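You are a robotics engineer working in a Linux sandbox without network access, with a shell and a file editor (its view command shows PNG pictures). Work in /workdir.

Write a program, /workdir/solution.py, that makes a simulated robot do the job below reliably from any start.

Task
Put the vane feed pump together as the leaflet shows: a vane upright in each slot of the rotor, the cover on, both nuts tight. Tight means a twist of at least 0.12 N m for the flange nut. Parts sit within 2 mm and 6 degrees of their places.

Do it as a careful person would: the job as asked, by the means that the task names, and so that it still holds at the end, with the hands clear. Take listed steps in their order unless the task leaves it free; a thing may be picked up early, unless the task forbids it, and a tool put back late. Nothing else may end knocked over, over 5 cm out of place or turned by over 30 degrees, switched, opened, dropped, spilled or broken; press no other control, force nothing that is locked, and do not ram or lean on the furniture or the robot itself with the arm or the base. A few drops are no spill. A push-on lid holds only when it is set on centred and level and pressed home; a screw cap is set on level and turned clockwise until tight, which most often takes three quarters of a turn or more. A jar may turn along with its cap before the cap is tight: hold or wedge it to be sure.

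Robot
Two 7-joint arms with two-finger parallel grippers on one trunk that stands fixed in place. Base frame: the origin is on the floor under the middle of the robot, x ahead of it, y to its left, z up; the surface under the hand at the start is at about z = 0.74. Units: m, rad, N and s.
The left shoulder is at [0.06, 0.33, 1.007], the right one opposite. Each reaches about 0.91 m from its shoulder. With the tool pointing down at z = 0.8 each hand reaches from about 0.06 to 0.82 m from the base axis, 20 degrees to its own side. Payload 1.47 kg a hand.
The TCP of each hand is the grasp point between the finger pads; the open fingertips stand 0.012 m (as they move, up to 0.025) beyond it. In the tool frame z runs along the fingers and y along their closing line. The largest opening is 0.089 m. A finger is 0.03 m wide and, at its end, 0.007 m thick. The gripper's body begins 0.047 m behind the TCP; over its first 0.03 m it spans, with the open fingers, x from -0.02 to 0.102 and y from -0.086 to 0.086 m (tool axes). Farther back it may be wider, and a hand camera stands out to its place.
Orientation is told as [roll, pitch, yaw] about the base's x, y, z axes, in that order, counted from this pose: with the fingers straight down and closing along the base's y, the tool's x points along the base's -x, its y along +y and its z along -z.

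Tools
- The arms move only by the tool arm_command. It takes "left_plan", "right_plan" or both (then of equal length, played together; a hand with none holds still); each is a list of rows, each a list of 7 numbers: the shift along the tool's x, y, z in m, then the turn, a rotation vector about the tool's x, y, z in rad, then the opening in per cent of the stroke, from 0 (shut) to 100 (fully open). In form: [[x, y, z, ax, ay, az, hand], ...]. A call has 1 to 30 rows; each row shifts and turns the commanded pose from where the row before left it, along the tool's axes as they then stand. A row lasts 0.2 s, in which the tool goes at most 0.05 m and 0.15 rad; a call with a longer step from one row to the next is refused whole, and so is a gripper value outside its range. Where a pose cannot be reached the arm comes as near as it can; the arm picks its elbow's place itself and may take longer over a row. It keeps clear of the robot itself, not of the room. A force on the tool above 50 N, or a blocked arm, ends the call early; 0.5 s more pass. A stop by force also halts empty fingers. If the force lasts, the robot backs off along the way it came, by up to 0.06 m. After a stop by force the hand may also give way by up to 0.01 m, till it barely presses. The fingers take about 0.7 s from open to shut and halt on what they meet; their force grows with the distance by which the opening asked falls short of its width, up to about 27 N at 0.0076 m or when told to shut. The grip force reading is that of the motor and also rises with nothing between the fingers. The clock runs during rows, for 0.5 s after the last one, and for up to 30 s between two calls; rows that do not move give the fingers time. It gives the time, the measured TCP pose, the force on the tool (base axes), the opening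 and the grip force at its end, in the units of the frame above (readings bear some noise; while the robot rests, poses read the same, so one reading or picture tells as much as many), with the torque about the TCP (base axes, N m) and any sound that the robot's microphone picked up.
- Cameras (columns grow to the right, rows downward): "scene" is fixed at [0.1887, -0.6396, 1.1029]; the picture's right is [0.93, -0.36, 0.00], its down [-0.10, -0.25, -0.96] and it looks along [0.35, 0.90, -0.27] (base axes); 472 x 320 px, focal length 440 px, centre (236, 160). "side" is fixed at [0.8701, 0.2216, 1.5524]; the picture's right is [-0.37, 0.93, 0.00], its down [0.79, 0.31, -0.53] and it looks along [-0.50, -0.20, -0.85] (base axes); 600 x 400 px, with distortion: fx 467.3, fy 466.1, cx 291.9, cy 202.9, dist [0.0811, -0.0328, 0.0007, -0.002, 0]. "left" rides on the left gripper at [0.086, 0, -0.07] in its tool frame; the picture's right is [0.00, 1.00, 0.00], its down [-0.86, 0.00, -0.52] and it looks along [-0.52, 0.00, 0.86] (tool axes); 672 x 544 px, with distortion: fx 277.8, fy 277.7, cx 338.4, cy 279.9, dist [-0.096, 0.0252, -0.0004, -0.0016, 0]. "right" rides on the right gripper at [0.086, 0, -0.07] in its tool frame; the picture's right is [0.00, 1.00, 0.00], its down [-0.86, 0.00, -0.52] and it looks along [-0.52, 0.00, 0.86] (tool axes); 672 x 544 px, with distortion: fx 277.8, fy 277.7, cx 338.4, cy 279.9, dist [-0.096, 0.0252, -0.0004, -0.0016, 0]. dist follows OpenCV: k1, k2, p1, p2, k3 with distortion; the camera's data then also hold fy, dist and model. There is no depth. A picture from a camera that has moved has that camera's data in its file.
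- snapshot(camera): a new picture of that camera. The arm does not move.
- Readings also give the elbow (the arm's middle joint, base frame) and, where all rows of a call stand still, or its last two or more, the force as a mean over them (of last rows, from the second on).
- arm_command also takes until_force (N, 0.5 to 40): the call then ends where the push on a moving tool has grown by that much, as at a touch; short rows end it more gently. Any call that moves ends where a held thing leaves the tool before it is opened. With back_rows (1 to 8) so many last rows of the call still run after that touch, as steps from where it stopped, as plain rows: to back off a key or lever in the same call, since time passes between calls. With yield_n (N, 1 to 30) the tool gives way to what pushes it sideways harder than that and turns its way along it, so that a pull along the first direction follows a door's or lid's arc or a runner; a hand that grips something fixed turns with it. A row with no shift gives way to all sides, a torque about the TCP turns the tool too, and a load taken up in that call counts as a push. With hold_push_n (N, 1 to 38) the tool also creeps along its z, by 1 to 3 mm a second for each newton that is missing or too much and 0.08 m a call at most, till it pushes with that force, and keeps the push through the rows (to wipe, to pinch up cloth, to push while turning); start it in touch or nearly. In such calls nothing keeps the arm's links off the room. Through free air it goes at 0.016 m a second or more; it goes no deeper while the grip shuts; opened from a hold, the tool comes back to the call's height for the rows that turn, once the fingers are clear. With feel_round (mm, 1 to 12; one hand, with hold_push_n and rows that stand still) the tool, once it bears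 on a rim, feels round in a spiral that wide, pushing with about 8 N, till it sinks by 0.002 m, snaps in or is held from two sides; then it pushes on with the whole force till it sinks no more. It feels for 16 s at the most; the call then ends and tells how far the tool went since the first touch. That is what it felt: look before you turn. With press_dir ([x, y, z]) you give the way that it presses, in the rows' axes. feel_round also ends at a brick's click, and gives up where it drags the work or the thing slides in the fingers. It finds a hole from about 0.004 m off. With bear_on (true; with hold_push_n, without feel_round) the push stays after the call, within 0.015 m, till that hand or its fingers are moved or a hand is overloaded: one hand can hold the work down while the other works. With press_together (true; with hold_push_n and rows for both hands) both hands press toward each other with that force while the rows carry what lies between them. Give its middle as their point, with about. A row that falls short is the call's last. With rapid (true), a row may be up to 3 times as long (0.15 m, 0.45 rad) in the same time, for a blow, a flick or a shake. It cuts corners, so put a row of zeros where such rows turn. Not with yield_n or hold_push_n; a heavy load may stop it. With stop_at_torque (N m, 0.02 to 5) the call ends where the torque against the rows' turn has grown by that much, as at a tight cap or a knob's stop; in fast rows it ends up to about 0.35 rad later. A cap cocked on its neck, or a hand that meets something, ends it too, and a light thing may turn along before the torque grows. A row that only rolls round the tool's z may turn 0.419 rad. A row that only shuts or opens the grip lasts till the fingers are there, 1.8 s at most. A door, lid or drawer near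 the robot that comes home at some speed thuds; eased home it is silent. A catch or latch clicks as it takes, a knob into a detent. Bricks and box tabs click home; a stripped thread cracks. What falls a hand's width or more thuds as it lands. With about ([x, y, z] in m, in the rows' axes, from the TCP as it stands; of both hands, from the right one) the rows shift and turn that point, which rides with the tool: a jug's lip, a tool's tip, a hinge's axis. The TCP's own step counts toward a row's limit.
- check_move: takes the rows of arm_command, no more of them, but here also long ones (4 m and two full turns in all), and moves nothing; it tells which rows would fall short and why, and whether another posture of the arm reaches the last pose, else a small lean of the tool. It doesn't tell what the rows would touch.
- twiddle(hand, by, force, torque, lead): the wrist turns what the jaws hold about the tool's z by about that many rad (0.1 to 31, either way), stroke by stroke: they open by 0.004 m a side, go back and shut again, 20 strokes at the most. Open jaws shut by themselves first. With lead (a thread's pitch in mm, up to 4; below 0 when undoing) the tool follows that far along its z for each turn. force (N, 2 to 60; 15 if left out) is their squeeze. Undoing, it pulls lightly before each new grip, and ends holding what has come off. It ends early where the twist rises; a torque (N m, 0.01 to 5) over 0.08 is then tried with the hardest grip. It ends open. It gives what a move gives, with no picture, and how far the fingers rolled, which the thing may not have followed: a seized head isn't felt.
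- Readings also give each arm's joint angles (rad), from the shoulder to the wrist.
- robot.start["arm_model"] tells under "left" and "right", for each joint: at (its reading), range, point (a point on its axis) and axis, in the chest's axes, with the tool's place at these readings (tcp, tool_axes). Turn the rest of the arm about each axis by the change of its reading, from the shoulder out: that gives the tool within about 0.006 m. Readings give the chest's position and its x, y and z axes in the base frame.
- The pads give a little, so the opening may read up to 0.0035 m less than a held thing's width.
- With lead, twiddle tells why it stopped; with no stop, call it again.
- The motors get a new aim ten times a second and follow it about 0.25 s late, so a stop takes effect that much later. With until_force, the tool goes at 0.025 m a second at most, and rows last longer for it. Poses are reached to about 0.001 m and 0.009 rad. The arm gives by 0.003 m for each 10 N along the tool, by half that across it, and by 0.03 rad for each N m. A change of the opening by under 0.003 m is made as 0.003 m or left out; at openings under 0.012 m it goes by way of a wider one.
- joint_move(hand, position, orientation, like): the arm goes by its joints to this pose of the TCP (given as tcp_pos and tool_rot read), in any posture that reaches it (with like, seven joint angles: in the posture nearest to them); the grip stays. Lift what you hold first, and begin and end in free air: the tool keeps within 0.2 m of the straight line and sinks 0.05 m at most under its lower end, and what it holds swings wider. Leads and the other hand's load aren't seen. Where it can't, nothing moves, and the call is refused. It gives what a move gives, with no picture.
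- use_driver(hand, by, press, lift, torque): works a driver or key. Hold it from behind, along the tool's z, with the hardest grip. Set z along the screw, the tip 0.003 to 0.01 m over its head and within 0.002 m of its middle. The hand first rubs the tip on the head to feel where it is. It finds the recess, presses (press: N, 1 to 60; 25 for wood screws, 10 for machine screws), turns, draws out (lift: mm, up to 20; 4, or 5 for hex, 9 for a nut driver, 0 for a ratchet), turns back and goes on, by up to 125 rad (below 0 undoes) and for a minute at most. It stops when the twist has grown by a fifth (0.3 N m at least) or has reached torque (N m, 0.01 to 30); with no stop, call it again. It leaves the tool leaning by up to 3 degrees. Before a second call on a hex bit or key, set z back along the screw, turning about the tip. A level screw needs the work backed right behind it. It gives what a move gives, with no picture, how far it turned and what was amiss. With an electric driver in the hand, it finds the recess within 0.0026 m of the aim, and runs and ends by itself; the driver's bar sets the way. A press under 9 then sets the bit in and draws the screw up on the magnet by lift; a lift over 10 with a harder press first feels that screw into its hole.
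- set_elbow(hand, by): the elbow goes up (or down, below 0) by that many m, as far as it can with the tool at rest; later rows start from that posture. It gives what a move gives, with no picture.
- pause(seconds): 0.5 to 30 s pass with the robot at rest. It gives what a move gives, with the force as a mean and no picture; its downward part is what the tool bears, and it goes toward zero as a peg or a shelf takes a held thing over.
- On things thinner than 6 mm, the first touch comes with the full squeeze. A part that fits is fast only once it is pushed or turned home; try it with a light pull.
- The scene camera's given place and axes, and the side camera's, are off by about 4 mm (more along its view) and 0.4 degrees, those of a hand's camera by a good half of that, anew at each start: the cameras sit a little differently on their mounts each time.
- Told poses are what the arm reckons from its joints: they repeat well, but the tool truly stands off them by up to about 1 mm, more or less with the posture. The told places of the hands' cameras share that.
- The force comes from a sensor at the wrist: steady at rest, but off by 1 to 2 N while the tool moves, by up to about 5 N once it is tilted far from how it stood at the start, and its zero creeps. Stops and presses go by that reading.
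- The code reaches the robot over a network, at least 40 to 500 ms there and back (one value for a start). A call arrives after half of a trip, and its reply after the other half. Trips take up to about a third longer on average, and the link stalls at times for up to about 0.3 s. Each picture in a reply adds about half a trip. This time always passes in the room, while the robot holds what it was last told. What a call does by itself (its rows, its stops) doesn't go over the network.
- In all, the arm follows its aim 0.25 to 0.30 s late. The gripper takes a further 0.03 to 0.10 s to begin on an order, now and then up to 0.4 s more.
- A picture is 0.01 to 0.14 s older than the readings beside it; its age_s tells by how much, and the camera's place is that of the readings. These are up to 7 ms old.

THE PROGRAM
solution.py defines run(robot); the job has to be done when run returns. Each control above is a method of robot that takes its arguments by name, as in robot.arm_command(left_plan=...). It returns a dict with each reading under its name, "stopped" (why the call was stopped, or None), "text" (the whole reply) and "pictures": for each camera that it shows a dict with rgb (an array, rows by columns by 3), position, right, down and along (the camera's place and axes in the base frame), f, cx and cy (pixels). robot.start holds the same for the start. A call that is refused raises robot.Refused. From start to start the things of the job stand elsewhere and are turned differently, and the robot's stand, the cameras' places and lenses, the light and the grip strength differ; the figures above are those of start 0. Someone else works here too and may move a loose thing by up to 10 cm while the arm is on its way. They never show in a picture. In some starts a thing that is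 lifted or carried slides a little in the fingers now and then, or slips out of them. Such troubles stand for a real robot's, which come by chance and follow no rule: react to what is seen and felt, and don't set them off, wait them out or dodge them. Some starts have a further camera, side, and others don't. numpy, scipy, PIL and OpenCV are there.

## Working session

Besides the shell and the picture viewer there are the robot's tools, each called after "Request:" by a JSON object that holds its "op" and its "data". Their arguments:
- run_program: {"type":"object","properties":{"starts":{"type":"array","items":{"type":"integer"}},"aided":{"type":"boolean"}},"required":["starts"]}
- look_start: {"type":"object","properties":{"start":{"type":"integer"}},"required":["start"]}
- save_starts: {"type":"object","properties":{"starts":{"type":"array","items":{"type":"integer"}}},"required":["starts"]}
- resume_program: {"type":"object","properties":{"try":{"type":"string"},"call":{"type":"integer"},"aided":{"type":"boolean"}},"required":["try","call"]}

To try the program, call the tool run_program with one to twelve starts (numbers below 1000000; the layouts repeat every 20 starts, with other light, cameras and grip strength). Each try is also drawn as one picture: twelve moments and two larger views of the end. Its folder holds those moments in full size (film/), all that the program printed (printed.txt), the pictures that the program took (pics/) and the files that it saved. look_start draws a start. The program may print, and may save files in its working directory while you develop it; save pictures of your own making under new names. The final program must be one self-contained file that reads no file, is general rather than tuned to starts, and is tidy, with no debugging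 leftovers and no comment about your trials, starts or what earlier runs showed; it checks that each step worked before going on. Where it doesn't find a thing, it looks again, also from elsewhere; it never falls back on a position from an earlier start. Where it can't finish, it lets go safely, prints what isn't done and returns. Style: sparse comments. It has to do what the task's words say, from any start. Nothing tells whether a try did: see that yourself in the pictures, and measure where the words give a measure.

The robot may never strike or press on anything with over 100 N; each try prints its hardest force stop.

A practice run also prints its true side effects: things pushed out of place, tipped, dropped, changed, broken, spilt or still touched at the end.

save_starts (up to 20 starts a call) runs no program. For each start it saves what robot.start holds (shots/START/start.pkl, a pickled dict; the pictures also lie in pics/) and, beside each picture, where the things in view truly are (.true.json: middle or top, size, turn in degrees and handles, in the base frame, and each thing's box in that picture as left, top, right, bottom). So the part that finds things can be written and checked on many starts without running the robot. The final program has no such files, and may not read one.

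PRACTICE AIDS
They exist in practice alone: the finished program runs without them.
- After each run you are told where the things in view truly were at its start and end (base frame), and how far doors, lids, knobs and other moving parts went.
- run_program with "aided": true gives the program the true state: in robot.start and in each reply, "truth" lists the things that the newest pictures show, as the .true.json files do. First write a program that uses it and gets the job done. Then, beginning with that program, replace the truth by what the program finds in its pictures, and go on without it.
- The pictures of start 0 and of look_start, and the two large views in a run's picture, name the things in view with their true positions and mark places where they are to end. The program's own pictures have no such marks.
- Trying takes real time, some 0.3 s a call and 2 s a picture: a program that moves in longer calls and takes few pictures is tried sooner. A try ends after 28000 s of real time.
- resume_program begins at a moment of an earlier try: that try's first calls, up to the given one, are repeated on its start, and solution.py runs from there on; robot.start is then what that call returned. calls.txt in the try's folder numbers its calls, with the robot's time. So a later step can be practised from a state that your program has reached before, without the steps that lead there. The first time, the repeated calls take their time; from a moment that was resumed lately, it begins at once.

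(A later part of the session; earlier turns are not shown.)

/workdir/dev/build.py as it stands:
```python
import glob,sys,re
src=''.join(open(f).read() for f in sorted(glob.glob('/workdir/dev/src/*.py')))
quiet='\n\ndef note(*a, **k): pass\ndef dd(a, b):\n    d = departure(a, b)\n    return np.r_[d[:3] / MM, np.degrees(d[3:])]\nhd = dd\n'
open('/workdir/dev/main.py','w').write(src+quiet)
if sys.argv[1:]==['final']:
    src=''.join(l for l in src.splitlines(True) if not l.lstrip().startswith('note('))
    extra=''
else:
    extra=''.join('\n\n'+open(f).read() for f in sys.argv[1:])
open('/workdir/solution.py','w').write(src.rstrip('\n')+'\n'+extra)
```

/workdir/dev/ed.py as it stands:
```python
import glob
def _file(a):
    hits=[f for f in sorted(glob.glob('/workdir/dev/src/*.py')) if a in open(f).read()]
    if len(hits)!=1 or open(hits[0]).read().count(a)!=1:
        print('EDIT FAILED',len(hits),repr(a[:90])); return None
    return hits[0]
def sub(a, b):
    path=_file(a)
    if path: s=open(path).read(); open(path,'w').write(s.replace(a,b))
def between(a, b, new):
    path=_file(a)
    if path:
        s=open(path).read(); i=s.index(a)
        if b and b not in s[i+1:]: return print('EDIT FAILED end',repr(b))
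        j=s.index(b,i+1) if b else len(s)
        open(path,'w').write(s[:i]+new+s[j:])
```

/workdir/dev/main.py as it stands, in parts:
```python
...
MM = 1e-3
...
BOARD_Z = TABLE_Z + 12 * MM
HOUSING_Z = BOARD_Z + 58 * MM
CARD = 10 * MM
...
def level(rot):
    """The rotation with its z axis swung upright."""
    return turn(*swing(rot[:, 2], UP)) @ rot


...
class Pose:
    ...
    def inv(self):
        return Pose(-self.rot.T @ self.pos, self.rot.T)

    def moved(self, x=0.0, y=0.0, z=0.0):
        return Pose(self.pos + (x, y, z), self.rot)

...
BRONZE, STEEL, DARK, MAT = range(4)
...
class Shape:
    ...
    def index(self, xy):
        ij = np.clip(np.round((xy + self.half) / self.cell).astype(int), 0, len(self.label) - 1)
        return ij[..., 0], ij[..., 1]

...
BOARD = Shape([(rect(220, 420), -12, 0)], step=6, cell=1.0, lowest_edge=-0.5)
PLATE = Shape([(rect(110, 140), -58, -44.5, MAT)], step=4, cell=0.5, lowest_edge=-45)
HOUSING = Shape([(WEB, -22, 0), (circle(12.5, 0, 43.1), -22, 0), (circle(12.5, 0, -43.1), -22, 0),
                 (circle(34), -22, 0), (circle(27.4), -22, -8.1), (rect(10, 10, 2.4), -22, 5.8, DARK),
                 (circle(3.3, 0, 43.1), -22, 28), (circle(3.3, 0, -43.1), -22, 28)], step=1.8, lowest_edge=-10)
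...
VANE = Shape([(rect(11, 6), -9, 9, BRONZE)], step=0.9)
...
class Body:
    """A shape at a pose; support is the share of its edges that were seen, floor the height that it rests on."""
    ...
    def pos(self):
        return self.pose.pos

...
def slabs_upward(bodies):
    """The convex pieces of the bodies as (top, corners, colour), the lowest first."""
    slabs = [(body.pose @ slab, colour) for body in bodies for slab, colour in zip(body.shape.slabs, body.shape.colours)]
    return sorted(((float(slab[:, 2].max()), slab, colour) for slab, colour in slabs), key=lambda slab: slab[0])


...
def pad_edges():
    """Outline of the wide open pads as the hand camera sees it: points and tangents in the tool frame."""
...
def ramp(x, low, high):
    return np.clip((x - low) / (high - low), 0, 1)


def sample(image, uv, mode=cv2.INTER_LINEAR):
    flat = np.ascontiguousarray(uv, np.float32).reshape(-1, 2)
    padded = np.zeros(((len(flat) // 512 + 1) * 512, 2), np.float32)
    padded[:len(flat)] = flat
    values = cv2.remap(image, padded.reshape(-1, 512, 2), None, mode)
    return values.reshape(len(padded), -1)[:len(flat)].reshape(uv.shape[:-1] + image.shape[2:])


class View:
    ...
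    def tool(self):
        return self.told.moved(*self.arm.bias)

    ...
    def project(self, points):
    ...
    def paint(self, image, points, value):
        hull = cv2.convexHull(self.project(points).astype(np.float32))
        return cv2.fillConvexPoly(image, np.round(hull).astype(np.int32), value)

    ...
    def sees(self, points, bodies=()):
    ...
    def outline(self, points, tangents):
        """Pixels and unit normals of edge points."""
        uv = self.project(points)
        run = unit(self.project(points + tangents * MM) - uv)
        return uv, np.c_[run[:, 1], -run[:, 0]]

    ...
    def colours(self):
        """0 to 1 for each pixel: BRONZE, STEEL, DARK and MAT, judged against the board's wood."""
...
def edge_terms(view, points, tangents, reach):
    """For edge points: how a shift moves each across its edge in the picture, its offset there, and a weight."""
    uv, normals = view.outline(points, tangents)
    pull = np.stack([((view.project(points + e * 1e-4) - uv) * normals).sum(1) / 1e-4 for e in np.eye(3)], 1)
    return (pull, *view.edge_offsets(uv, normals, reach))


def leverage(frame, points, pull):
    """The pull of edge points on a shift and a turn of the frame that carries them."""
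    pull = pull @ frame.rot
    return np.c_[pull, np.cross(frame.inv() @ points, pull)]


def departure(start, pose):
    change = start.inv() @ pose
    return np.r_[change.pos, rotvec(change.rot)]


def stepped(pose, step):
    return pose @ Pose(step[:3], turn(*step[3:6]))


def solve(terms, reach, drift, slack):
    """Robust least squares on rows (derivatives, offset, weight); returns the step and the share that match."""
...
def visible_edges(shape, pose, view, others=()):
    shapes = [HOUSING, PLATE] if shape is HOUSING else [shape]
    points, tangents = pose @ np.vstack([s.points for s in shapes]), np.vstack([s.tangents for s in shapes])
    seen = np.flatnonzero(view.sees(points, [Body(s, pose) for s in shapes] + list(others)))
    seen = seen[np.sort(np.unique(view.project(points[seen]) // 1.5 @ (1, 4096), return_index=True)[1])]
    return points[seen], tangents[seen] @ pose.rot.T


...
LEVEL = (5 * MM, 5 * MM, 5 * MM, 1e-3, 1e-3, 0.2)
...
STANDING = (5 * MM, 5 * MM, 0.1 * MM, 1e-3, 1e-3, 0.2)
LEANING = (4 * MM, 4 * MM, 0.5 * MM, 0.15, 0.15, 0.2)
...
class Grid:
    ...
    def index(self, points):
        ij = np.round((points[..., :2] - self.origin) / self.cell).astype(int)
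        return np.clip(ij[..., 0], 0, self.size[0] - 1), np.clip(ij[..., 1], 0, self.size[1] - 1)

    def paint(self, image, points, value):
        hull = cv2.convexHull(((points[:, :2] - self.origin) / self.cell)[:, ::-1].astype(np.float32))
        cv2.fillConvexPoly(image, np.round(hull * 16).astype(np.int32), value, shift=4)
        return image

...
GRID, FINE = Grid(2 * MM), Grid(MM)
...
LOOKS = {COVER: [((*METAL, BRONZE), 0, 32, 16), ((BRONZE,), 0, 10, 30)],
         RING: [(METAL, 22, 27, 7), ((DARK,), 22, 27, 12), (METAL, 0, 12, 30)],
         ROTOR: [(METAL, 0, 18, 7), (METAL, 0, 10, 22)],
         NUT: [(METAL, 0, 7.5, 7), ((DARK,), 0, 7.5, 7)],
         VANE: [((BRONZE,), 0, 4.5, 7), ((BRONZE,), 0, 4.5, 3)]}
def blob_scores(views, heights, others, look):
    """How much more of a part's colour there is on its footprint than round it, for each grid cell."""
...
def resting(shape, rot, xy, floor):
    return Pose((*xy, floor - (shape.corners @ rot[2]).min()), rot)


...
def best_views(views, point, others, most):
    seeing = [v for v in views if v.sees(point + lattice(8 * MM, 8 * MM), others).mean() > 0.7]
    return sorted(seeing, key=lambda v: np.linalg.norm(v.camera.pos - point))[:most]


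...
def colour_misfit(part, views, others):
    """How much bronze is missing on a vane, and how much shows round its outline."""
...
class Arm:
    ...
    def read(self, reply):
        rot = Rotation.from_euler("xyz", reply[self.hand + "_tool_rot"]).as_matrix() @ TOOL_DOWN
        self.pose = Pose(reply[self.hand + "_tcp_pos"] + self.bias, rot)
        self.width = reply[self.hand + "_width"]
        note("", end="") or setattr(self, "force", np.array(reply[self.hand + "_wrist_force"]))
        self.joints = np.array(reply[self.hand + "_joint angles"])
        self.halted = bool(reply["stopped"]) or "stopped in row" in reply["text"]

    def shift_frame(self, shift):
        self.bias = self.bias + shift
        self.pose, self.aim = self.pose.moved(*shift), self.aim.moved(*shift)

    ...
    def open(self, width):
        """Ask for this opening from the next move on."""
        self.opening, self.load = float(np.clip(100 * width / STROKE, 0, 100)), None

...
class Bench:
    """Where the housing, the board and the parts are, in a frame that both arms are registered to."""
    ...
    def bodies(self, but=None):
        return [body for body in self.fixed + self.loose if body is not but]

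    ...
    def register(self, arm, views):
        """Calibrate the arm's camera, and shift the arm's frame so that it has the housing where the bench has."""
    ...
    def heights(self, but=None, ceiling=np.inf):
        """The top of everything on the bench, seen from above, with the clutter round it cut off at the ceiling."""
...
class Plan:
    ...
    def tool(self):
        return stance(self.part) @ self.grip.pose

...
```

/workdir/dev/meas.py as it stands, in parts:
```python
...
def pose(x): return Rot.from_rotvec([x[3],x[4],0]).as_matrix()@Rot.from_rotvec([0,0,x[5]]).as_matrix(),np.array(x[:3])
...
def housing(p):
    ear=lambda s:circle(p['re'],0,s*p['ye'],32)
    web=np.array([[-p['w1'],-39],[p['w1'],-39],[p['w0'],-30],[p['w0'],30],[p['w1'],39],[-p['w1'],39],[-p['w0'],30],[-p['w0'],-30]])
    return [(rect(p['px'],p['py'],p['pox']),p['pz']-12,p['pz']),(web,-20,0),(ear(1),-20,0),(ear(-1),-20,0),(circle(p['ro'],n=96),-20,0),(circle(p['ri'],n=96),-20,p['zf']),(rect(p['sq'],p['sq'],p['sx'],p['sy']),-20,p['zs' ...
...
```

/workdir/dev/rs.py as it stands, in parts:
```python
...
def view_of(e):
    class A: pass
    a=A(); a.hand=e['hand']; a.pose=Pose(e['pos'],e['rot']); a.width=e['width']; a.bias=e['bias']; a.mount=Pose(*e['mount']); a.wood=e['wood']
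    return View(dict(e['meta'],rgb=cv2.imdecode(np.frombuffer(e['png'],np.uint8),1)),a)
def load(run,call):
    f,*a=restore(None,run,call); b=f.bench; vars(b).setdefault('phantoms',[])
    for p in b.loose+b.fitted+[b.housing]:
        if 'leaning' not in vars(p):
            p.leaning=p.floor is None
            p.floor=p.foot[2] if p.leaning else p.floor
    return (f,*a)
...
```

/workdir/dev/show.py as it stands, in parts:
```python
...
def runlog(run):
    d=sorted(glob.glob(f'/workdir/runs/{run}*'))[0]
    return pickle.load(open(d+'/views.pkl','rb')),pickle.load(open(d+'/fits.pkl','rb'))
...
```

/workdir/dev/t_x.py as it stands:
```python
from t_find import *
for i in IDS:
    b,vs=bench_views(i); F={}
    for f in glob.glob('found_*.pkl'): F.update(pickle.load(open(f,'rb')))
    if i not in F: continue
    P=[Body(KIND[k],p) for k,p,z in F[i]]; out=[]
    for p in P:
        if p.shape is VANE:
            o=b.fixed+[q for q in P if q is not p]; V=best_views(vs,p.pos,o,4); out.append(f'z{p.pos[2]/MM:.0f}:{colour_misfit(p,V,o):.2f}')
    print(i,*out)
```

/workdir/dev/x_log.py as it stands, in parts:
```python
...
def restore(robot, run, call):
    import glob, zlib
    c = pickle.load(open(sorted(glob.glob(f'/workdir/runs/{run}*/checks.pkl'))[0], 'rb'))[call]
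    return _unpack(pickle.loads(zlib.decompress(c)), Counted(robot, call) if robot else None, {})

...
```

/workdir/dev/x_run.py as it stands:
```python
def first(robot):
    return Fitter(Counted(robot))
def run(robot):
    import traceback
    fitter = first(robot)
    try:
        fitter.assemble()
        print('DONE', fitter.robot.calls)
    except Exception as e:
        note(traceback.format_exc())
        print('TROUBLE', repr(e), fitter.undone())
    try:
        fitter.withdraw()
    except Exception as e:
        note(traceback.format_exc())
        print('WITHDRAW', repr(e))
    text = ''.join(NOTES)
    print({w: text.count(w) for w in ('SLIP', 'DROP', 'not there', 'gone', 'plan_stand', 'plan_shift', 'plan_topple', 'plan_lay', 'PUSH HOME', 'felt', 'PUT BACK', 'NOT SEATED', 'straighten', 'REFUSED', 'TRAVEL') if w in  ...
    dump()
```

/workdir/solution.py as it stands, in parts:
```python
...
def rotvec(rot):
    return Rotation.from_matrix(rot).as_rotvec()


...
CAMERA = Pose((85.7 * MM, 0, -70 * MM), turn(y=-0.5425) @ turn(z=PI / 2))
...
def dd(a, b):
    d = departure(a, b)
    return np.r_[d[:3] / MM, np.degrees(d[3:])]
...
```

```bash
cd /workdir/dev; cat > e1.py <<'E'
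from ed import *
between('def colour_misfit(', 'def find_in_hand', '''def colour_misfit(part, views, others):
    """How much bronze is missing on a vane, and how much shows round its outline."""
    if part.shape is not VANE:
        return 0.0
    points, on, off = part.pose @ (VANE.points * (0.55, 0.4, 0.93)), [np.zeros(4)], [np.zeros(4)]
    for view in views:
        own = view.paint(np.zeros_like(view.clear), part.corners, 1)
        known = own.copy()
        for slab in (slab for _, slab, colour in slabs_upward(others) if colour == BRONZE):
            view.paint(known, slab, 1)
        rim = cv2.dilate(own, None, iterations=5) & ~cv2.dilate(known, None, iterations=2) & view.clear
        on.extend(sample(view.colours, view.project(points))[view.sees(points, others)])
        off.extend(view.colours[rim > 0])
    on, off = np.mean(on, axis=0), np.mean(off, axis=0)
    # On the green mat, bronze looks as pale as wood.
    bronze = max(on[BRONZE], (1 - on[STEEL] - on[MAT]) * ramp(off[MAT], 0.6, 0.85))
    return max(0.75 - bronze, 0.0) + 2 * max(off[BRONZE] - 0.06, 0.0)


''')
E
python3 e1.py; python3 build.py x_log.py x_run.py; python3 t_x.py; cat > t_y.py <<'E'
exec(open('rs.py').read())
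import glob,re
for d in sorted(glob.glob('/workdir/runs/02[01]_*')+glob.glob('/workdir/runs/017_*')):
    run=d.split('/')[-1]; C=sorted(pickle.load(open(d+'/checks.pkl','rb'))); f,*_=load(run,C[0]); b=f.bench; L,F=runlog(run)
    V=[]
    for e in L[:10]:
        v=view_of(e); a=next(a for a in b.arms if a.hand==e['hand']); v.arm=a; V.append(v)
    P=[p for p in b.loose if p.shape is VANE]; b.loose=[p for p in b.loose if p.shape is not VANE]
    S=[ndimage.maximum_filter(blob_scores(V,b.heights(ceiling=CARD),b.bodies(),look),5) for look in LOOKS[VANE]]
    print(run,*[f"z{p.pos[2]/MM:.0f}:{max(s[GRID.index(p.pos)] for s in S):.2f}/{colour_misfit(p,best_views(V,p.pos,b.bodies(),4),b.bodies()):.2f}" for p in P])
E
python3 t_y.py
```

```text
0 z761:0.00 z761:0.00 z749:0.00 z749:0.00
1 z761:0.00 z761:0.00 z761:0.00 z761:0.00
2 z761:0.00 z761:0.00 z749:0.00 z749:0.00
3 z761:0.00 z761:0.00 z761:0.00 z748:0.00
5 z761:0.00 z761:0.00 z761:0.00 z749:0.00
6 z761:0.00 z749:0.00 z761:0.00 z749:0.00
7 z761:0.00 z743:0.00 z761:0.00 z761:0.00
8 z761:0.00 z761:0.00 z761:0.00 z761:0.06
9 z761:0.00 z749:0.00 z745:0.08 z749:0.00
11 z761:0.00 z749:0.00 z743:0.15 z749:0.00
12 z761:0.00 z761:0.00 z743:0.00 z761:0.00
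15 z761:0.00 z749:0.00 z749:0.00 z743:0.10
16 z743:0.00 z761:0.00 z761:0.00 z761:0.07
17 z761:0.00 z761:0.00 z749:0.00 z749:0.00
017_start32 z761:0.91/0.00 z743:0.97/0.00 z761:0.83/0.00 z761:0.78/0.00
017_start35 z761:0.96/0.00 z742:0.96/0.00 z749:0.67/0.00 z749:0.59/0.00
017_start37 z761:0.95/0.00 z761:0.83/0.00 z749:0.60/0.00 z749:0.43/0.00
020_start14 z761:0.95/0.00 z761:0.92/0.00 z749:0.67/0.00 z749:0.59/0.00
020_start2 z761:0.91/0.00 z761:0.83/0.00 z749:0.69/0.00 z749:0.62/0.00
020_start35 z761:0.95/0.00 z743:0.95/0.00 z749:0.67/0.00 z749:0.58/0.00
020_start37 z761:0.95/0.00 z761:0.83/0.00 z749:0.61/0.00 z749:0.44/0.00
021_start14 z761:0.94/0.00 z761:0.92/0.00 z749:0.65/0.00 z749:0.60/0.00
021_start2 z761:0.93/0.00 z761:0.83/0.00 z749:0.70/0.00 z749:0.60/0.00
021_start35 z761:0.95/0.00 z743:0.95/0.00 z749:0.67/0.00 z749:0.59/0.00
021_start37 z761:0.82/0.00 z749:0.60/0.00 z749:0.40/0.00
```

```bash
cd /workdir/dev; ./lg 021_start37 | head -62 | cut -c1-120 | paste - - ; ./lg 020_start37 spot | head -9
```

```text
[v0][v1][v2][v3][v4][v5][v6][v7][v8][v9] try cover [404. 18.]	 60 [406. 18.36 752.08] 0 0.76
 spot cover [406. 18.36 752.08] 0.01 0.76 False	 try liner ring [488. 220.]
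 19 [488.46 217.77 760.58] 0 0.78	 spot liner ring [488.46 217.77 760.58] 0.02 0.78 False
 try rotor [400. 238.]	 42 [401.46 234.18 761.07] 0 0.76
 spot rotor [401.46 234.18 761.07] 0.01 0.76 False	 try flange nut [444. -150.]
 44 [443.2 -149.92 748.02] 100 0.49	 try flange nut [382. -120.]
 44 [383.4 -119.23 748.58] 94 0.48	 try flange nut [586. 78.]
 88 [581.77 81.29 773.53] 100 0.29	 396 [581.49 78.24 775.08] 114 0.31
 try flange nut [556. 16.]	 88 [555.44 12.22 774.08] 94 0.26
 792 [560.02 13.29 773.72] 92 0.27	 try flange nut [444. -150.]
 44 [443.2 -149.92 748.02] 100 0.49	 try flange nut [384. -120.]
 44 [383.4 -119.23 748.58] 94 0.48	 try flange nut [556. 16.]
 88 [555.44 12.22 774.08] 94 0.26	 792 [560.02 13.29 773.72] 92 0.27
 try flange nut [536. 54.]	 44 [538.59 50.71 818.6] 94 0.24
 396 [535. 57. 773.83] 156 0.0	 try vane [528. -118.]
 36 [527.2 -118.51 761.07] 0 0.5	 try vane [570. -130.]
 72 [570.45 -129.74 761.08] 0 0.71	 540 [569.49 -133.89 750.33] 8 0.2
 spot vane [570.45 -129.74 761.08] 0.0 0.71 False	 try vane [632. 28.]
 36 [630.84 28.52 748.97] 0 0.72	 spot vane [630.84 28.52 748.97] 0.0 0.72 False
 try vane [380. 118.]	 36 [380.4 118.59 748.98] 0 0.61
 try vane [528. -120.]	 36 [527.2 -118.5 761.07] 0 0.5
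 108 [530.49 -124.98 750.53] 48 -0.41	 try vane [378. 118.]
 36 [380.4 118.59 748.98] 0 0.61	 spot vane [380.4 118.59 748.98] 0.0 0.61 False
<22><22>LINER RING plan_fit left [488.46 217.77 760.58] tilt 0 cost 0.39 grip 0.0 lift 0.0	<22>[v10] locate [0.18 -0.2 0.31 -0.01 -0. 1.53] 0.78
 try flange nut [506. 112.]	 44 [498.42 112.08 774.07] 94 0.02
 try flange nut [512. 290.]	 88 [510.4 292.44 760.13] 100 0.15
 660 [511.68 297.04 748.91] 99 0.16	 try flange nut [332. 366.]
 44 [329.6 366.47 748.57] 94 0.15	 396 [331.54 362.15 749.18] 137 0.31
 try flange nut [316. 82.]	 44 [315.71 81.47 748.57] 94 0.26
 132 [312.17 79.99 748.78] 91 0.33	 try flange nut [316. 82.]
 44 [315.71 81.47 748.57] 94 0.26	 132 [312.17 79.99 748.78] 91 0.33
 spot cover [406.77 18.36 751.66] 0.02 0.76 False
 spot liner ring [488.93 217.84 760.19] 0.02 0.78 False
 spot rotor [401.72 234.58 760.73] 0.02 0.85 False
 spot flange nut [445.07 -149.45 747.98] 99.69 0.66 False
 spot flange nut [385.71 -118.02 748.49] 93.97 0.56 False
 spot vane [528.03 -118.61 760.7] 0.0 0.75 False
 spot vane [570.2 -130.23 760.68] 0.01 0.84 False
 spot vane [631.03 28.32 748.97] 0.01 0.8 False
 spot vane [380.69 118.37 748.95] 0.01 0.88 False
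```

```bash
cd /workdir/dev; cat > t_y.py <<'E'
exec(open('rs.py').read())
import glob,re
for d in sorted(glob.glob('/workdir/runs/02[01]_*')+glob.glob('/workdir/runs/017_*'),key=lambda d:d.split('start')[1]):
    run=d.split('/')[-1]; C=sorted(pickle.load(open(d+'/checks.pkl','rb'))); f,*_=load(run,C[0]); b=f.bench
    print(run,b.housing.pos/MM,round(math.degrees(rotvec(b.housing.pose.rot)[2]),2),*[f"{a.hand[0]} {dd(CAMERA,a.mount)} {a.bias/MM}" for a in b.arms])
E
python3 t_y.py; ls ../runs/021_start37/pics | head -5; diff ../runs/020_start37/solution.py ../runs/021_start37/solution.py | head -120
```

```text
021_start14 [494.95 -75.07 810.  ] 0.04 r [ 0.07  0.81 -4.07  0.13 -0.01  0.22] [ 0.    0.   -0.33] l [-0.07  0.58  0.5   0.14  0.2  -0.07] [-0.14  0.1  -0.43]
020_start14 [495.06 -74.99 810.  ] 0.03 r [-0.1   0.77 -4.11  0.11  0.04  0.22] [ 0.    0.   -0.56] l [ 0.06  0.39  0.59  0.03  0.15 -0.  ] [ 0.22 -0.01 -0.2 ]
021_start2 [494.52 -24.22 810.  ] 0.1 r [ 0.73 -0.46  0.39 -0.09 -0.05 -0.02] [ 0.    0.   -0.09] l [-2.2  -0.93  0.8  -0.08 -0.02  0.09] [-0.54  1.18 -0.45]
020_start2 [494.61 -24.03 810.  ] 0.06 r [ 0.76 -0.31  0.32  0.01 -0.06  0.03] [0.   0.   0.28] l [-2.21 -0.93  0.79 -0.07 -0.01  0.07] [-0.6   1.33 -0.44]
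017_start32 [494.59  25.13 810.  ] -0.06 r [ 1.    2.33  0.62  0.1   0.18 -0.18] [ 0.    0.   -0.44] l [ 1.25  3.05 -2.09 -0.03  0.11  0.14] [-0.48  1.39 -0.32]
020_start35 [445.23 -24.38 810.  ] 0.01 r [ 2.45 -1.26  4.54 -0.08  0.08  0.23] [ 0.    0.   -0.55] l [-1.95 -1.48  1.79 -0.11 -0.05 -0.1 ] [0.22 0.57 0.05]
021_start35 [445.18 -24.42 810.  ] 0.06 r [ 2.53 -1.3   4.68 -0.13  0.09  0.23] [ 0.    0.   -0.67] l [-1.82 -1.28  1.68 -0.   -0.1  -0.05] [0.08 0.54 0.17]
017_start35 [445.35 -24.4  810.  ] 0.07 r [ 2.41 -1.3   4.54 -0.11  0.11  0.23] [ 0.    0.   -0.63] l [-1.95 -1.44  1.74 -0.08 -0.07 -0.09] [0.35 0.47 0.21]
021_start37 [544.65  75.35 810.  ] -0.14 r [ 3.    1.34  0.73  0.36 -0.15 -0.04] [0.   0.   0.46] l [ 0.79 -1.   -0.1  -0.09 -0.01 -0.11] [ 0.01  0.03 -0.06]
020_start37 [544.93  75.3  810.  ] -0.04 r [ 2.83  1.24  1.86  0.19  0.06 -0.12] [ 0.    0.   -0.32] l [ 0.9  -0.9  -0.13 -0.03 -0.06 -0.08] [0.26 0.18 0.15]
017_start37 [545.11  75.45 810.  ] -0.08 r [ 2.89  1.27  1.86  0.21  0.05 -0.08] [ 0.    0.   -0.13] l [ 0.79 -0.99 -0.05 -0.09 -0.01 -0.1 ] [ 0.48  0.14 -0.07]
000_left.json
000_left.png
000_right.json
000_right.png
000_scene.json
3a4
> import copy
20a22
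> CARD = 10 * MM
118c120
<         self.cell = cell
---
>         self.cell, self.step = cell, step * MM
170,172c172,176
<         ray = points[:, None] / MM + unit(eye - points)[:, None] * steps[:, None]
<         ij = self.index(ray[..., :2])
<         return ((ray[..., 2] < self.top[ij] - 0.1) & (ray[..., 2] > self.bottom[ij] + 0.1)).any(1)
---
>         return self.contains(points[:, None] + unit(eye - points)[:, None] * steps[:, None] * MM).any(1)
> 
>     def contains(self, points):
>         ij, z = self.index(points[..., :2] / MM), points[..., 2] / MM
>         return (z < self.top[ij] - 0.1) & (z > self.bottom[ij] + 0.1)
198a203,206
> STEPS = [RING, ROTOR, VANE, VANE, VANE, VANE, COVER, NUT, NUT]
> # How high over its seat a part first meets the pump, and under which height it has found its way in.
> ENTRY = {RING: 8 * MM, ROTOR: 18 * MM, VANE: 18 * MM, COVER: 26 * MM, NUT: 16 * MM}
> INSIDE = {RING: 2.5 * MM, ROTOR: 11.5 * MM, VANE: 13 * MM, COVER: 2.5 * MM, NUT: 13 * MM}
280c288
<     padded = np.zeros((-(-len(flat) // 512) * 512, 2), np.float32)
---
>     padded = np.zeros(((len(flat) // 512 + 1) * 512, 2), np.float32)
427c435,436
<     seen = view.sees(points, [Body(s, pose) for s in shapes] + list(others))
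---
>     seen = np.flatnonzero(view.sees(points, [Body(s, pose) for s in shapes] + list(others)))
>     seen = seen[np.sort(np.unique(view.project(points[seen]) // 1.5 @ (1, 4096), return_index=True)[1])]
435a445
> COCKED = (3 * MM, 3 * MM, 2 * MM, 0.15, 0.15, 0.2)
462c472
<     return Body(shape, frame @ within, share)
---
>     return Body(shape, frame @ within, share * min(1.0, sum(map(len, terms)) / (22 * len(views))))
621c631
<     return np.where(depth > 0, np.clip(15 * MM + 1.5 * depth, 35 * MM, 0.2), 10 * MM * card), things
---
>     return np.where(depth > 0, np.clip(15 * MM + 1.5 * depth, 35 * MM, 0.2), CARD * card), things
678a689,698
> def seated_poses(shape, seats):
>     """Poses of a part that has fallen into one of these seats, and of one that has stuck on the way in."""
>     home = [seat.moved(z=7.5 * MM) @ Pose(rot=spin) for seat in seats for spin in spins(60, 15)] if shape is NUT else seats
>     leans = [np.eye(3)] + [turn(*spin[0] * lean) for spin in spins(360, 45) for lean in (0.18, 0.36)]
>     stuck = [Pose(seat.pos + UP * height, lean @ turn(z=spin) @ seat.rot)
>              for seat in seats for height in np.arange(3 * MM, ENTRY[shape] + 3 * MM, 4 * MM) for lean in leans
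>              for spin in ((0,) if shape in (RING, VANE) else (-0.4, -0.2, 0, 0.2, 0.4))]
>     return home, stuck
> 
> 
684,704c704,726
< def fit_part(shape, point, views, others, heights):
<     """The pose that shows best of those that a part can have at this point."""
<     def best_of(poses, slack):
<         tried = sorted((search(shape, pose, shifts, views[:3], others) for pose in poses), key=lambda t: -t[0])
<         return clearest([Body(shape, Pose())] + [refine(shape, pose, views, others, slack, reaches)
<                                                  for _, pose in tried[:6]])
< 
<     views = best_views(views, point, others, 4)
<     if not views:
<         return Body(shape, Pose())
<     big = shape not in SMALL
<     shifts, reaches = (lattice(10 * MM, MM), (5, 4, 3, 2, 1.5)) if big else (lattice(5 * MM, MM), (3, 2, 2, 1.5))
<     flat, leaning = resting_poses(shape, point[:2], heights)
<     body = best_of(flat, STANDING)
<     if body.support < 0.75:
<         other = best_of(leaning, LEANING)
<         other.leaning = True
<         note("    fit", NAMES[shape], point / MM, len(views), body.support, other.support, len(leaning))
<         body = other if other.support > body.support + (0.02 if big else 0.1) else body
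<     body.support -= 0.1 * (len(views) == 1)
<     return body
---
> def overlap(part, solids):
>     """The share of a part's edges that lie well inside other things."""
>     points = (part.pose @ part.shape.points[::3])[:, None] + 1.5 * MM * np.vstack([np.eye(3), -np.eye(3)])
>     return sum(solid.shape.contains(solid.pose.inv() @ points).all(1).mean() for solid in solids)
> 
> 
> def beside_edges(view, bodies):
>     """The view without the pixels on the edges of these bodies."""
>     rest = copy.copy(view)
>     rest.clear = view.clear.copy()
>     for body in bodies:
>         points, tangents = visible_edges(body.shape, body.pose, view, [b for b in bodies if b is not body])
>         ends = np.stack([view.project(points + tangents * body.shape.step * way) for way in (-0.5, 0.5)], 1)
>         cv2.polylines(rest.clear, list(np.round(ends).astype(np.int32)), False, 0, 6 if body.shape is PLATE else 2)
>     return rest
> 
> 
> def lack_of_bronze(part, views, others):
>     if part.shape is not VANE:
>         return 0.0
>     points = part.pose @ (VANE.points * (0.55, 0.4, 0.93))
>     bronze = np.concatenate([sample(v.colours, v.project(points))[v.sees(points, others), BRONZE] for v in views])
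>     return max(0.75 - bronze.sum() / (len(bronze) + 1), 0.0)
969c991
< SURE = 0.55
---
> SURE, CLEAR = 0.55, 0.72
984c1006
<         self.loose, self.fitted, self.mishaps = [], [], []
---
>         self.loose, self.fitted, self.mishaps, self.phantoms = [], [], [], []
1000a1023,1035
>     def posture_cost(self, arm, tool):
>         """The effort of a pose and of the way to it, raised where a move has failed before."""
>         history = sum((1 + (who is arm)) * (0.7 + 2 * (np.linalg.norm(old.rot - tool.rot) < 0.5))
>                       for who, old in self.mishaps if apart(old.pos, tool.pos) < 20 * MM)
>         return history + max(arm.effort(tool), arm.effort(tool.moved(z=max(0.02, TRAVEL_Z - tool.pos[2]))))
> 
>     def hand_for(self, pos):
>         """The better arm for pointing down at this place, with the other one out of its way, and its pose there."""
>         arm, tool = min(((arm, arm.upright(pos, PI)) for arm in self.arms),
>                         key=lambda choice: self.posture_cost(*choice) + 0.7 * choice[0].parked)
>         self.use(arm)
>         return arm, tool
```

```bash
cd /workdir/dev; cat > t_reg.py <<'E'
exec(open('rs.py').read())
import glob,re,sys
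note=lambda *a,**k:None
refine=_refine
if len(sys.argv)>1: exec(open(sys.argv[1]).read())
R=sorted(glob.glob('/workdir/runs/02[01]_*')+glob.glob('/workdir/runs/01[57]_*'),key=lambda d:d.split('start')[1])
tot=[]
for d in R[int(sys.argv[2])::2] if len(sys.argv)>2 else R:
    run=d.split('/')[-1]; C=sorted(pickle.load(open(d+'/checks.pkl','rb'))); f,*_=load(run,C[0]); b=f.bench; L,F=runlog(run)
    old=b.housing.pose; b.board=None; b.housing=Body(HOUSING,old.moved(2*MM,-1*MM)); V=[]; t=time.time()
    for a,E in zip(b.arms,(L[:5],L[5:10])):
        a.mount,a.bias=CAMERA,np.zeros(3); own=[view_of(e) for e in E]
        for v in own: v.arm=a
        b.register(a,own); V+=own
    t=time.time()-t
    S=[]
    for p in b.loose:
        o=b.bodies(p); W=best_views(V,p.pos,o,4)
        S.append(refine(p.shape,resting(p.shape,p.pose.rot,p.pos[:2],p.floor),W,o,LEANING if p.leaning else STANDING).support)
    tot.append((np.mean(S),min(S)))
    print(run,f'{t:.0f}s',b.housing.pos[:2]/MM,*[f"{a.hand[0]} {dd(CAMERA,a.mount)} {a.bias[2]/MM:.2f}" for a in b.arms],f'| {np.mean(S):.2f} {min(S):.2f}',flush=True)
print(np.mean(tot,0).round(3).tolist())
E
echo > v0.py; (python3 t_reg.py v0.py 0 > a.txt &); python3 t_reg.py v0.py 1 > b.txt; sleep 4; sort -t_ -k2 a.txt b.txt | tr -s ' '
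```

```text
021_start14 2s [494.95 -75.07] r [ 0.07 0.81 -4.07 0.12 -0.01 0.22] -0.33 l [-0.07 0.58 0.5 0.14 0.2 -0.07] -0.42 | 0.82 0.77
020_start14 2s [495.06 -74.99] r [-0.11 0.77 -4.11 0.11 0.04 0.22] -0.56 l [ 0.06 0.4 0.59 0.03 0.15 -0.01] -0.19 | 0.83 0.78
021_start2 2s [494.52 -24.22] r [ 0.73 -0.46 0.39 -0.09 -0.05 -0.02] -0.09 l [-2.2 -0.94 0.8 -0.08 -0.02 0.09] -0.45 | 0.82 0.77
020_start2 2s [494.6 -24.04] r [ 0.75 -0.31 0.32 0.01 -0.06 0.02] 0.28 l [-2.21 -0.93 0.79 -0.07 -0.01 0.07] -0.44 | 0.82 0.76Traceback (most recent call last):
  File "/workdir/dev/t_reg.py", line 19, in <module>
    S.append(refine(p.shape,resting(p.shape,p.pose.rot,p.pos[:2],p.floor),W,o,LEANING if p.leaning else STANDING).support)
                                                                 ^^^^^^^
AttributeError: 'Body' object has no attribute 'floor'. Did you mean: 'foot'?
Traceback (most recent call last):
  File "/workdir/dev/t_reg.py", line 19, in <module>
    S.append(refine(p.shape,resting(p.shape,p.pose.rot,p.pos[:2],p.floor),W,o,LEANING if p.leaning else STANDING).support)
                                                                 ^^^^^^^
AttributeError: 'Body' object has no attribute 'floor'. Did you mean: 'foot'?
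```

```bash
cd /workdir/dev; sed -i 's/p.pos\[:2\],p.floor)/p.pos[:2],getattr(p,"floor",p.foot[2]))/' t_reg.py; (python3 t_reg.py v0.py 0 > a.txt &); python3 t_reg.py v0.py 1 > b.txt; sleep 4; cat a.txt b.txt | sort -t_ -k2 | tr -s ' '
```

```text
[0.809, 0.722]
[0.811, 0.704]
021_start14 2s [494.95 -75.07] r [ 0.07 0.81 -4.07 0.12 -0.01 0.22] -0.33 l [-0.07 0.58 0.5 0.14 0.2 -0.07] -0.42 | 0.82 0.77
020_start14 2s [495.06 -74.99] r [-0.11 0.77 -4.11 0.11 0.04 0.22] -0.56 l [ 0.06 0.4 0.59 0.03 0.15 -0.01] -0.19 | 0.83 0.78
021_start2 1s [494.52 -24.22] r [ 0.73 -0.46 0.39 -0.09 -0.05 -0.02] -0.09 l [-2.2 -0.94 0.8 -0.08 -0.02 0.09] -0.45 | 0.82 0.77
020_start2 1s [494.6 -24.04] r [ 0.75 -0.31 0.32 0.01 -0.06 0.02] 0.28 l [-2.21 -0.93 0.79 -0.07 -0.01 0.07] -0.44 | 0.82 0.76
015_start27 2s [545.48 -25.42] r [ 1.82 0.16 -0.54 -0.01 0.08 0.08] -0.12 l [1.35 0.45 1.92 0.31 0.11 0.29] 0.07 | 0.78 0.75
015_start29 1s [494.56 25.71] r [-1.08 1.85 0.76 0.26 0.06 0.23] -1.16 l [ 0.12 1.83 1.06 -0.15 0.03 0.2 ] 0.12 | 0.79 0.75
015_start31 1s [444.98 75.59] r [-0.34 1.64 1.07 -0.2 -0.13 -0.47] -0.43 l [ 0.33 -1.31 4.21 0.27 0.34 0.03] 0.15 | 0.83 0.73
017_start32 1s [494.59 25.12] r [ 0.99 2.33 0.62 0.1 0.18 -0.18] -0.44 l [ 1.25 3.05 -2.09 -0.02 0.11 0.14] -0.32 | 0.84 0.74
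015_start32 2s [494.43 25.39] r [ 0.91 2.28 0.68 0.07 0.2 -0.2 ] -0.32 l [ 1.48 3.04 -2.11 -0.03 0.02 0.17] -0.39 | 0.84 0.75
015_start35 1s [445.17 -24.54] r [ 2.55 -1.2 4.59 -0.06 0.08 0.2 ] -0.49 l [-1.91 -1.52 1.8 -0.13 -0.08 -0.11] -0.11 | 0.85 0.74
021_start35 2s [445.18 -24.42] r [ 2.53 -1.3 4.68 -0.13 0.1 0.23] -0.67 l [-1.82 -1.28 1.68 -0. -0.1 -0.05] 0.17 | 0.84 0.74
020_start35 2s [445.24 -24.38] r [ 2.45 -1.25 4.54 -0.08 0.08 0.23] -0.55 l [-1.95 -1.48 1.78 -0.11 -0.05 -0.1 ] 0.06 | 0.84 0.74
017_start35 2s [445.34 -24.41] r [ 2.41 -1.31 4.54 -0.11 0.11 0.23] -0.63 l [-1.95 -1.44 1.74 -0.09 -0.07 -0.09] 0.21 | 0.84 0.75
017_start37 1s [545.12 75.44] r [ 2.89 1.27 1.86 0.21 0.05 -0.08] -0.13 l [ 0.79 -1. -0.06 -0.09 -0.01 -0.1 ] -0.07 | 0.76 0.55
021_start37 2s [544.66 75.36] r [ 3.01 1.35 0.73 0.37 -0.16 -0.04] 0.47 l [ 0.79 -1. -0.1 -0.09 -0.01 -0.11] -0.06 | 0.74 0.68
020_start37 2s [544.94 75.29] r [ 2.77 1.17 1.88 0.16 0.09 -0.13] -0.42 l [ 0.9 -0.9 -0.13 -0.03 -0.06 -0.08] 0.15 | 0.76 0.53
015_start37 2s [545.04 75.34] r [ 2.82 1.13 1.9 0.13 0.08 -0.11] -0.27 l [ 0.71 -0.93 -0.08 -0.05 0. -0.11] 0.24 | 0.77 0.58
```

```bash
cd /workdir/dev; cat > v1.py <<'E'
def calibrate2(arm, views, housing, board, reaches=(3, 2, 1.5), wb=1.0):
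    pads, along = pad_edges()
    pose = housing; rel = housing.inv() @ board
    for reach in reaches:
        terms = []
        board = pose @ rel
        edges = [(view, view.tool @ pads, along @ view.tool.rot.T, 0, 0) for view in views]
        edges += [(view, *visible_edges(HOUSING, pose, view), 1, 0) for view in views]
        edges += [(view, *visible_edges(BOARD, board, view, [Body(HOUSING, pose), Body(PLATE, pose)]), 1, 1) for view in views]
        for view, points, tangents, on_housing, on_board in (e for e in edges if len(e[1])):
            pull, offsets, weights = edge_terms(view, points, tangents, reach)
            terms.append(np.c_[-leverage(view.camera, points, pull), on_housing * leverage(pose, points, pull), on_board * leverage(board, points, pull),
                               offsets, weights])
        drift = np.r_[departure(CAMERA, arm.mount), np.zeros(12)]
        step, share = solve(terms, reach, drift, (3 * MM,) * 3 + (2e-3,) * 3 + LEVEL + (5*MM,5*MM,1e-6,1e-6,1e-6,.2))
        arm.mount, pose, rel = stepped(arm.mount, step), stepped(pose, step[6:]), stepped(rel, step[12:])
    return Body(HOUSING, pose, share), pose @ rel
_register = Bench.register
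def register(self, arm, views):
    first = self.board is None
    _register(self, arm, views)
    housing, board = calibrate2(arm, views, self.housing.pose, self.board)
    if first:
        self.housing = Body(HOUSING, Pose((*housing.pos[:2], HOUSING_Z), level(housing.pose.rot)))
        self.board = Pose((*board.pos[:2], BOARD_Z), level(board.rot))
    arm.shift_frame(self.housing.pos - housing.pos)
Bench.register = register
E
(python3 t_reg.py v1.py 0 > a.txt &); python3 t_reg.py v1.py 1 > b.txt; sleep 4; cat a.txt b.txt | sort -t_ -k2 | tr -s ' '
```

```text
[0.817, 0.707]
[0.821, 0.731]
021_start14 3s [494.96 -74.95] r [-0. 0.83 -4.25 0.16 0.01 0.23] -0.10 l [-0.06 0.55 0.39 0.15 0.2 -0.07] -0.24 | 0.82 0.77
020_start14 3s [495.06 -74.86] r [-0.06 0.85 -4.25 0.17 0.02 0.23] -0.30 l [ 0.02 0.47 0.49 0.09 0.17 -0.01] 0.07 | 0.83 0.77
021_start2 2s [494.5 -24.12] r [ 0.69 -0.42 0.28 -0.04 -0.04 -0.03] 0.11 l [-2.17 -1.02 0.65 -0.09 -0.03 0.08] -0.32 | 0.82 0.76
020_start2 3s [494.59 -24.01] r [ 0.74 -0.42 0.26 -0.03 -0.06 0.02] 0.31 l [-2.2 -1.05 0.62 -0.1 -0.01 0.07] -0.36 | 0.83 0.77
015_start27 2s [545.51 -25.36] r [ 1.86 0.12 -0.63 -0.01 0.07 0.09] 0.01 l [1.33 0.47 1.83 0.33 0.12 0.29] 0.31 | 0.79 0.75
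015_start29 3s [494.58 25.78] r [-1.04 1.78 0.63 0.25 0.05 0.24] -1.05 l [ 0.12 1.83 0.98 -0.13 0.04 0.2 ] 0.35 | 0.79 0.74
015_start31 2s [444.97 75.69] r [-0.36 1.66 0.95 -0.16 -0.12 -0.48] -0.23 l [ 0.36 -1.33 4.06 0.29 0.34 0.03] 0.38 | 0.83 0.73
015_start32 1s [494.43 25.44] r [ 0.93 2.25 0.57 0.08 0.19 -0.18] -0.19 l [ 1.46 2.99 -2.22 -0.03 0.04 0.16] -0.20 | 0.85 0.75
017_start32 2s [494.57 25.19] r [ 0.99 2.22 0.48 0.08 0.18 -0.17] -0.36 l [ 1.24 3. -2.19 -0.03 0.11 0.13] -0.16 | 0.85 0.73
021_start35 2s [445.17 -24.35] r [ 2.48 -1.24 4.56 -0.08 0.12 0.24] -0.40 l [-1.84 -1.43 1.6 -0.05 -0.1 -0.06] 0.27 | 0.85 0.75
015_start35 2s [445.17 -24.46] r [ 2.47 -1.23 4.45 -0.05 0.11 0.21] -0.29 l [-1.89 -1.5 1.69 -0.1 -0.08 -0.11] 0.10 | 0.85 0.73
020_start35 2s [445.21 -24.27] r [ 2.4 -1.2 4.43 -0.03 0.1 0.22] -0.31 l [-1.94 -1.48 1.69 -0.09 -0.05 -0.11] 0.23 | 0.84 0.74
017_start35 2s [445.32 -24.29] r [ 2.35 -1.27 4.43 -0.06 0.13 0.21] -0.39 l [-2.01 -1.48 1.65 -0.08 -0.05 -0.11] 0.36 | 0.85 0.75
017_start37 1s [545.11 75.53] r [ 2.89 1.31 1.77 0.25 0.05 -0.08] 0.13 l [ 0.74 -1.09 -0.19 -0.11 0.01 -0.11] 0.03 | 0.77 0.56
021_start37 2s [544.97 75.43] r [ 2.74 1.2 1.77 0.19 0.11 -0.11] 0.09 l [ 0.78 -1.11 -0.24 -0.11 -0. -0.11] 0.03 | 0.82 0.77
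015_start37 2s [545. 75.53] r [ 2.75 1.29 1.79 0.23 0.09 -0.13] 0.12 l [ 0.72 -1.08 -0.22 -0.1 0.01 -0.11] 0.30 | 0.77 0.56
020_start37 3s [544.89 75.44] r [ 2.71 1.27 1.78 0.23 0.1 -0.15] -0.09 l [ 0.86 -1.06 -0.24 -0.09 -0.04 -0.09] 0.20 | 0.77 0.56
```

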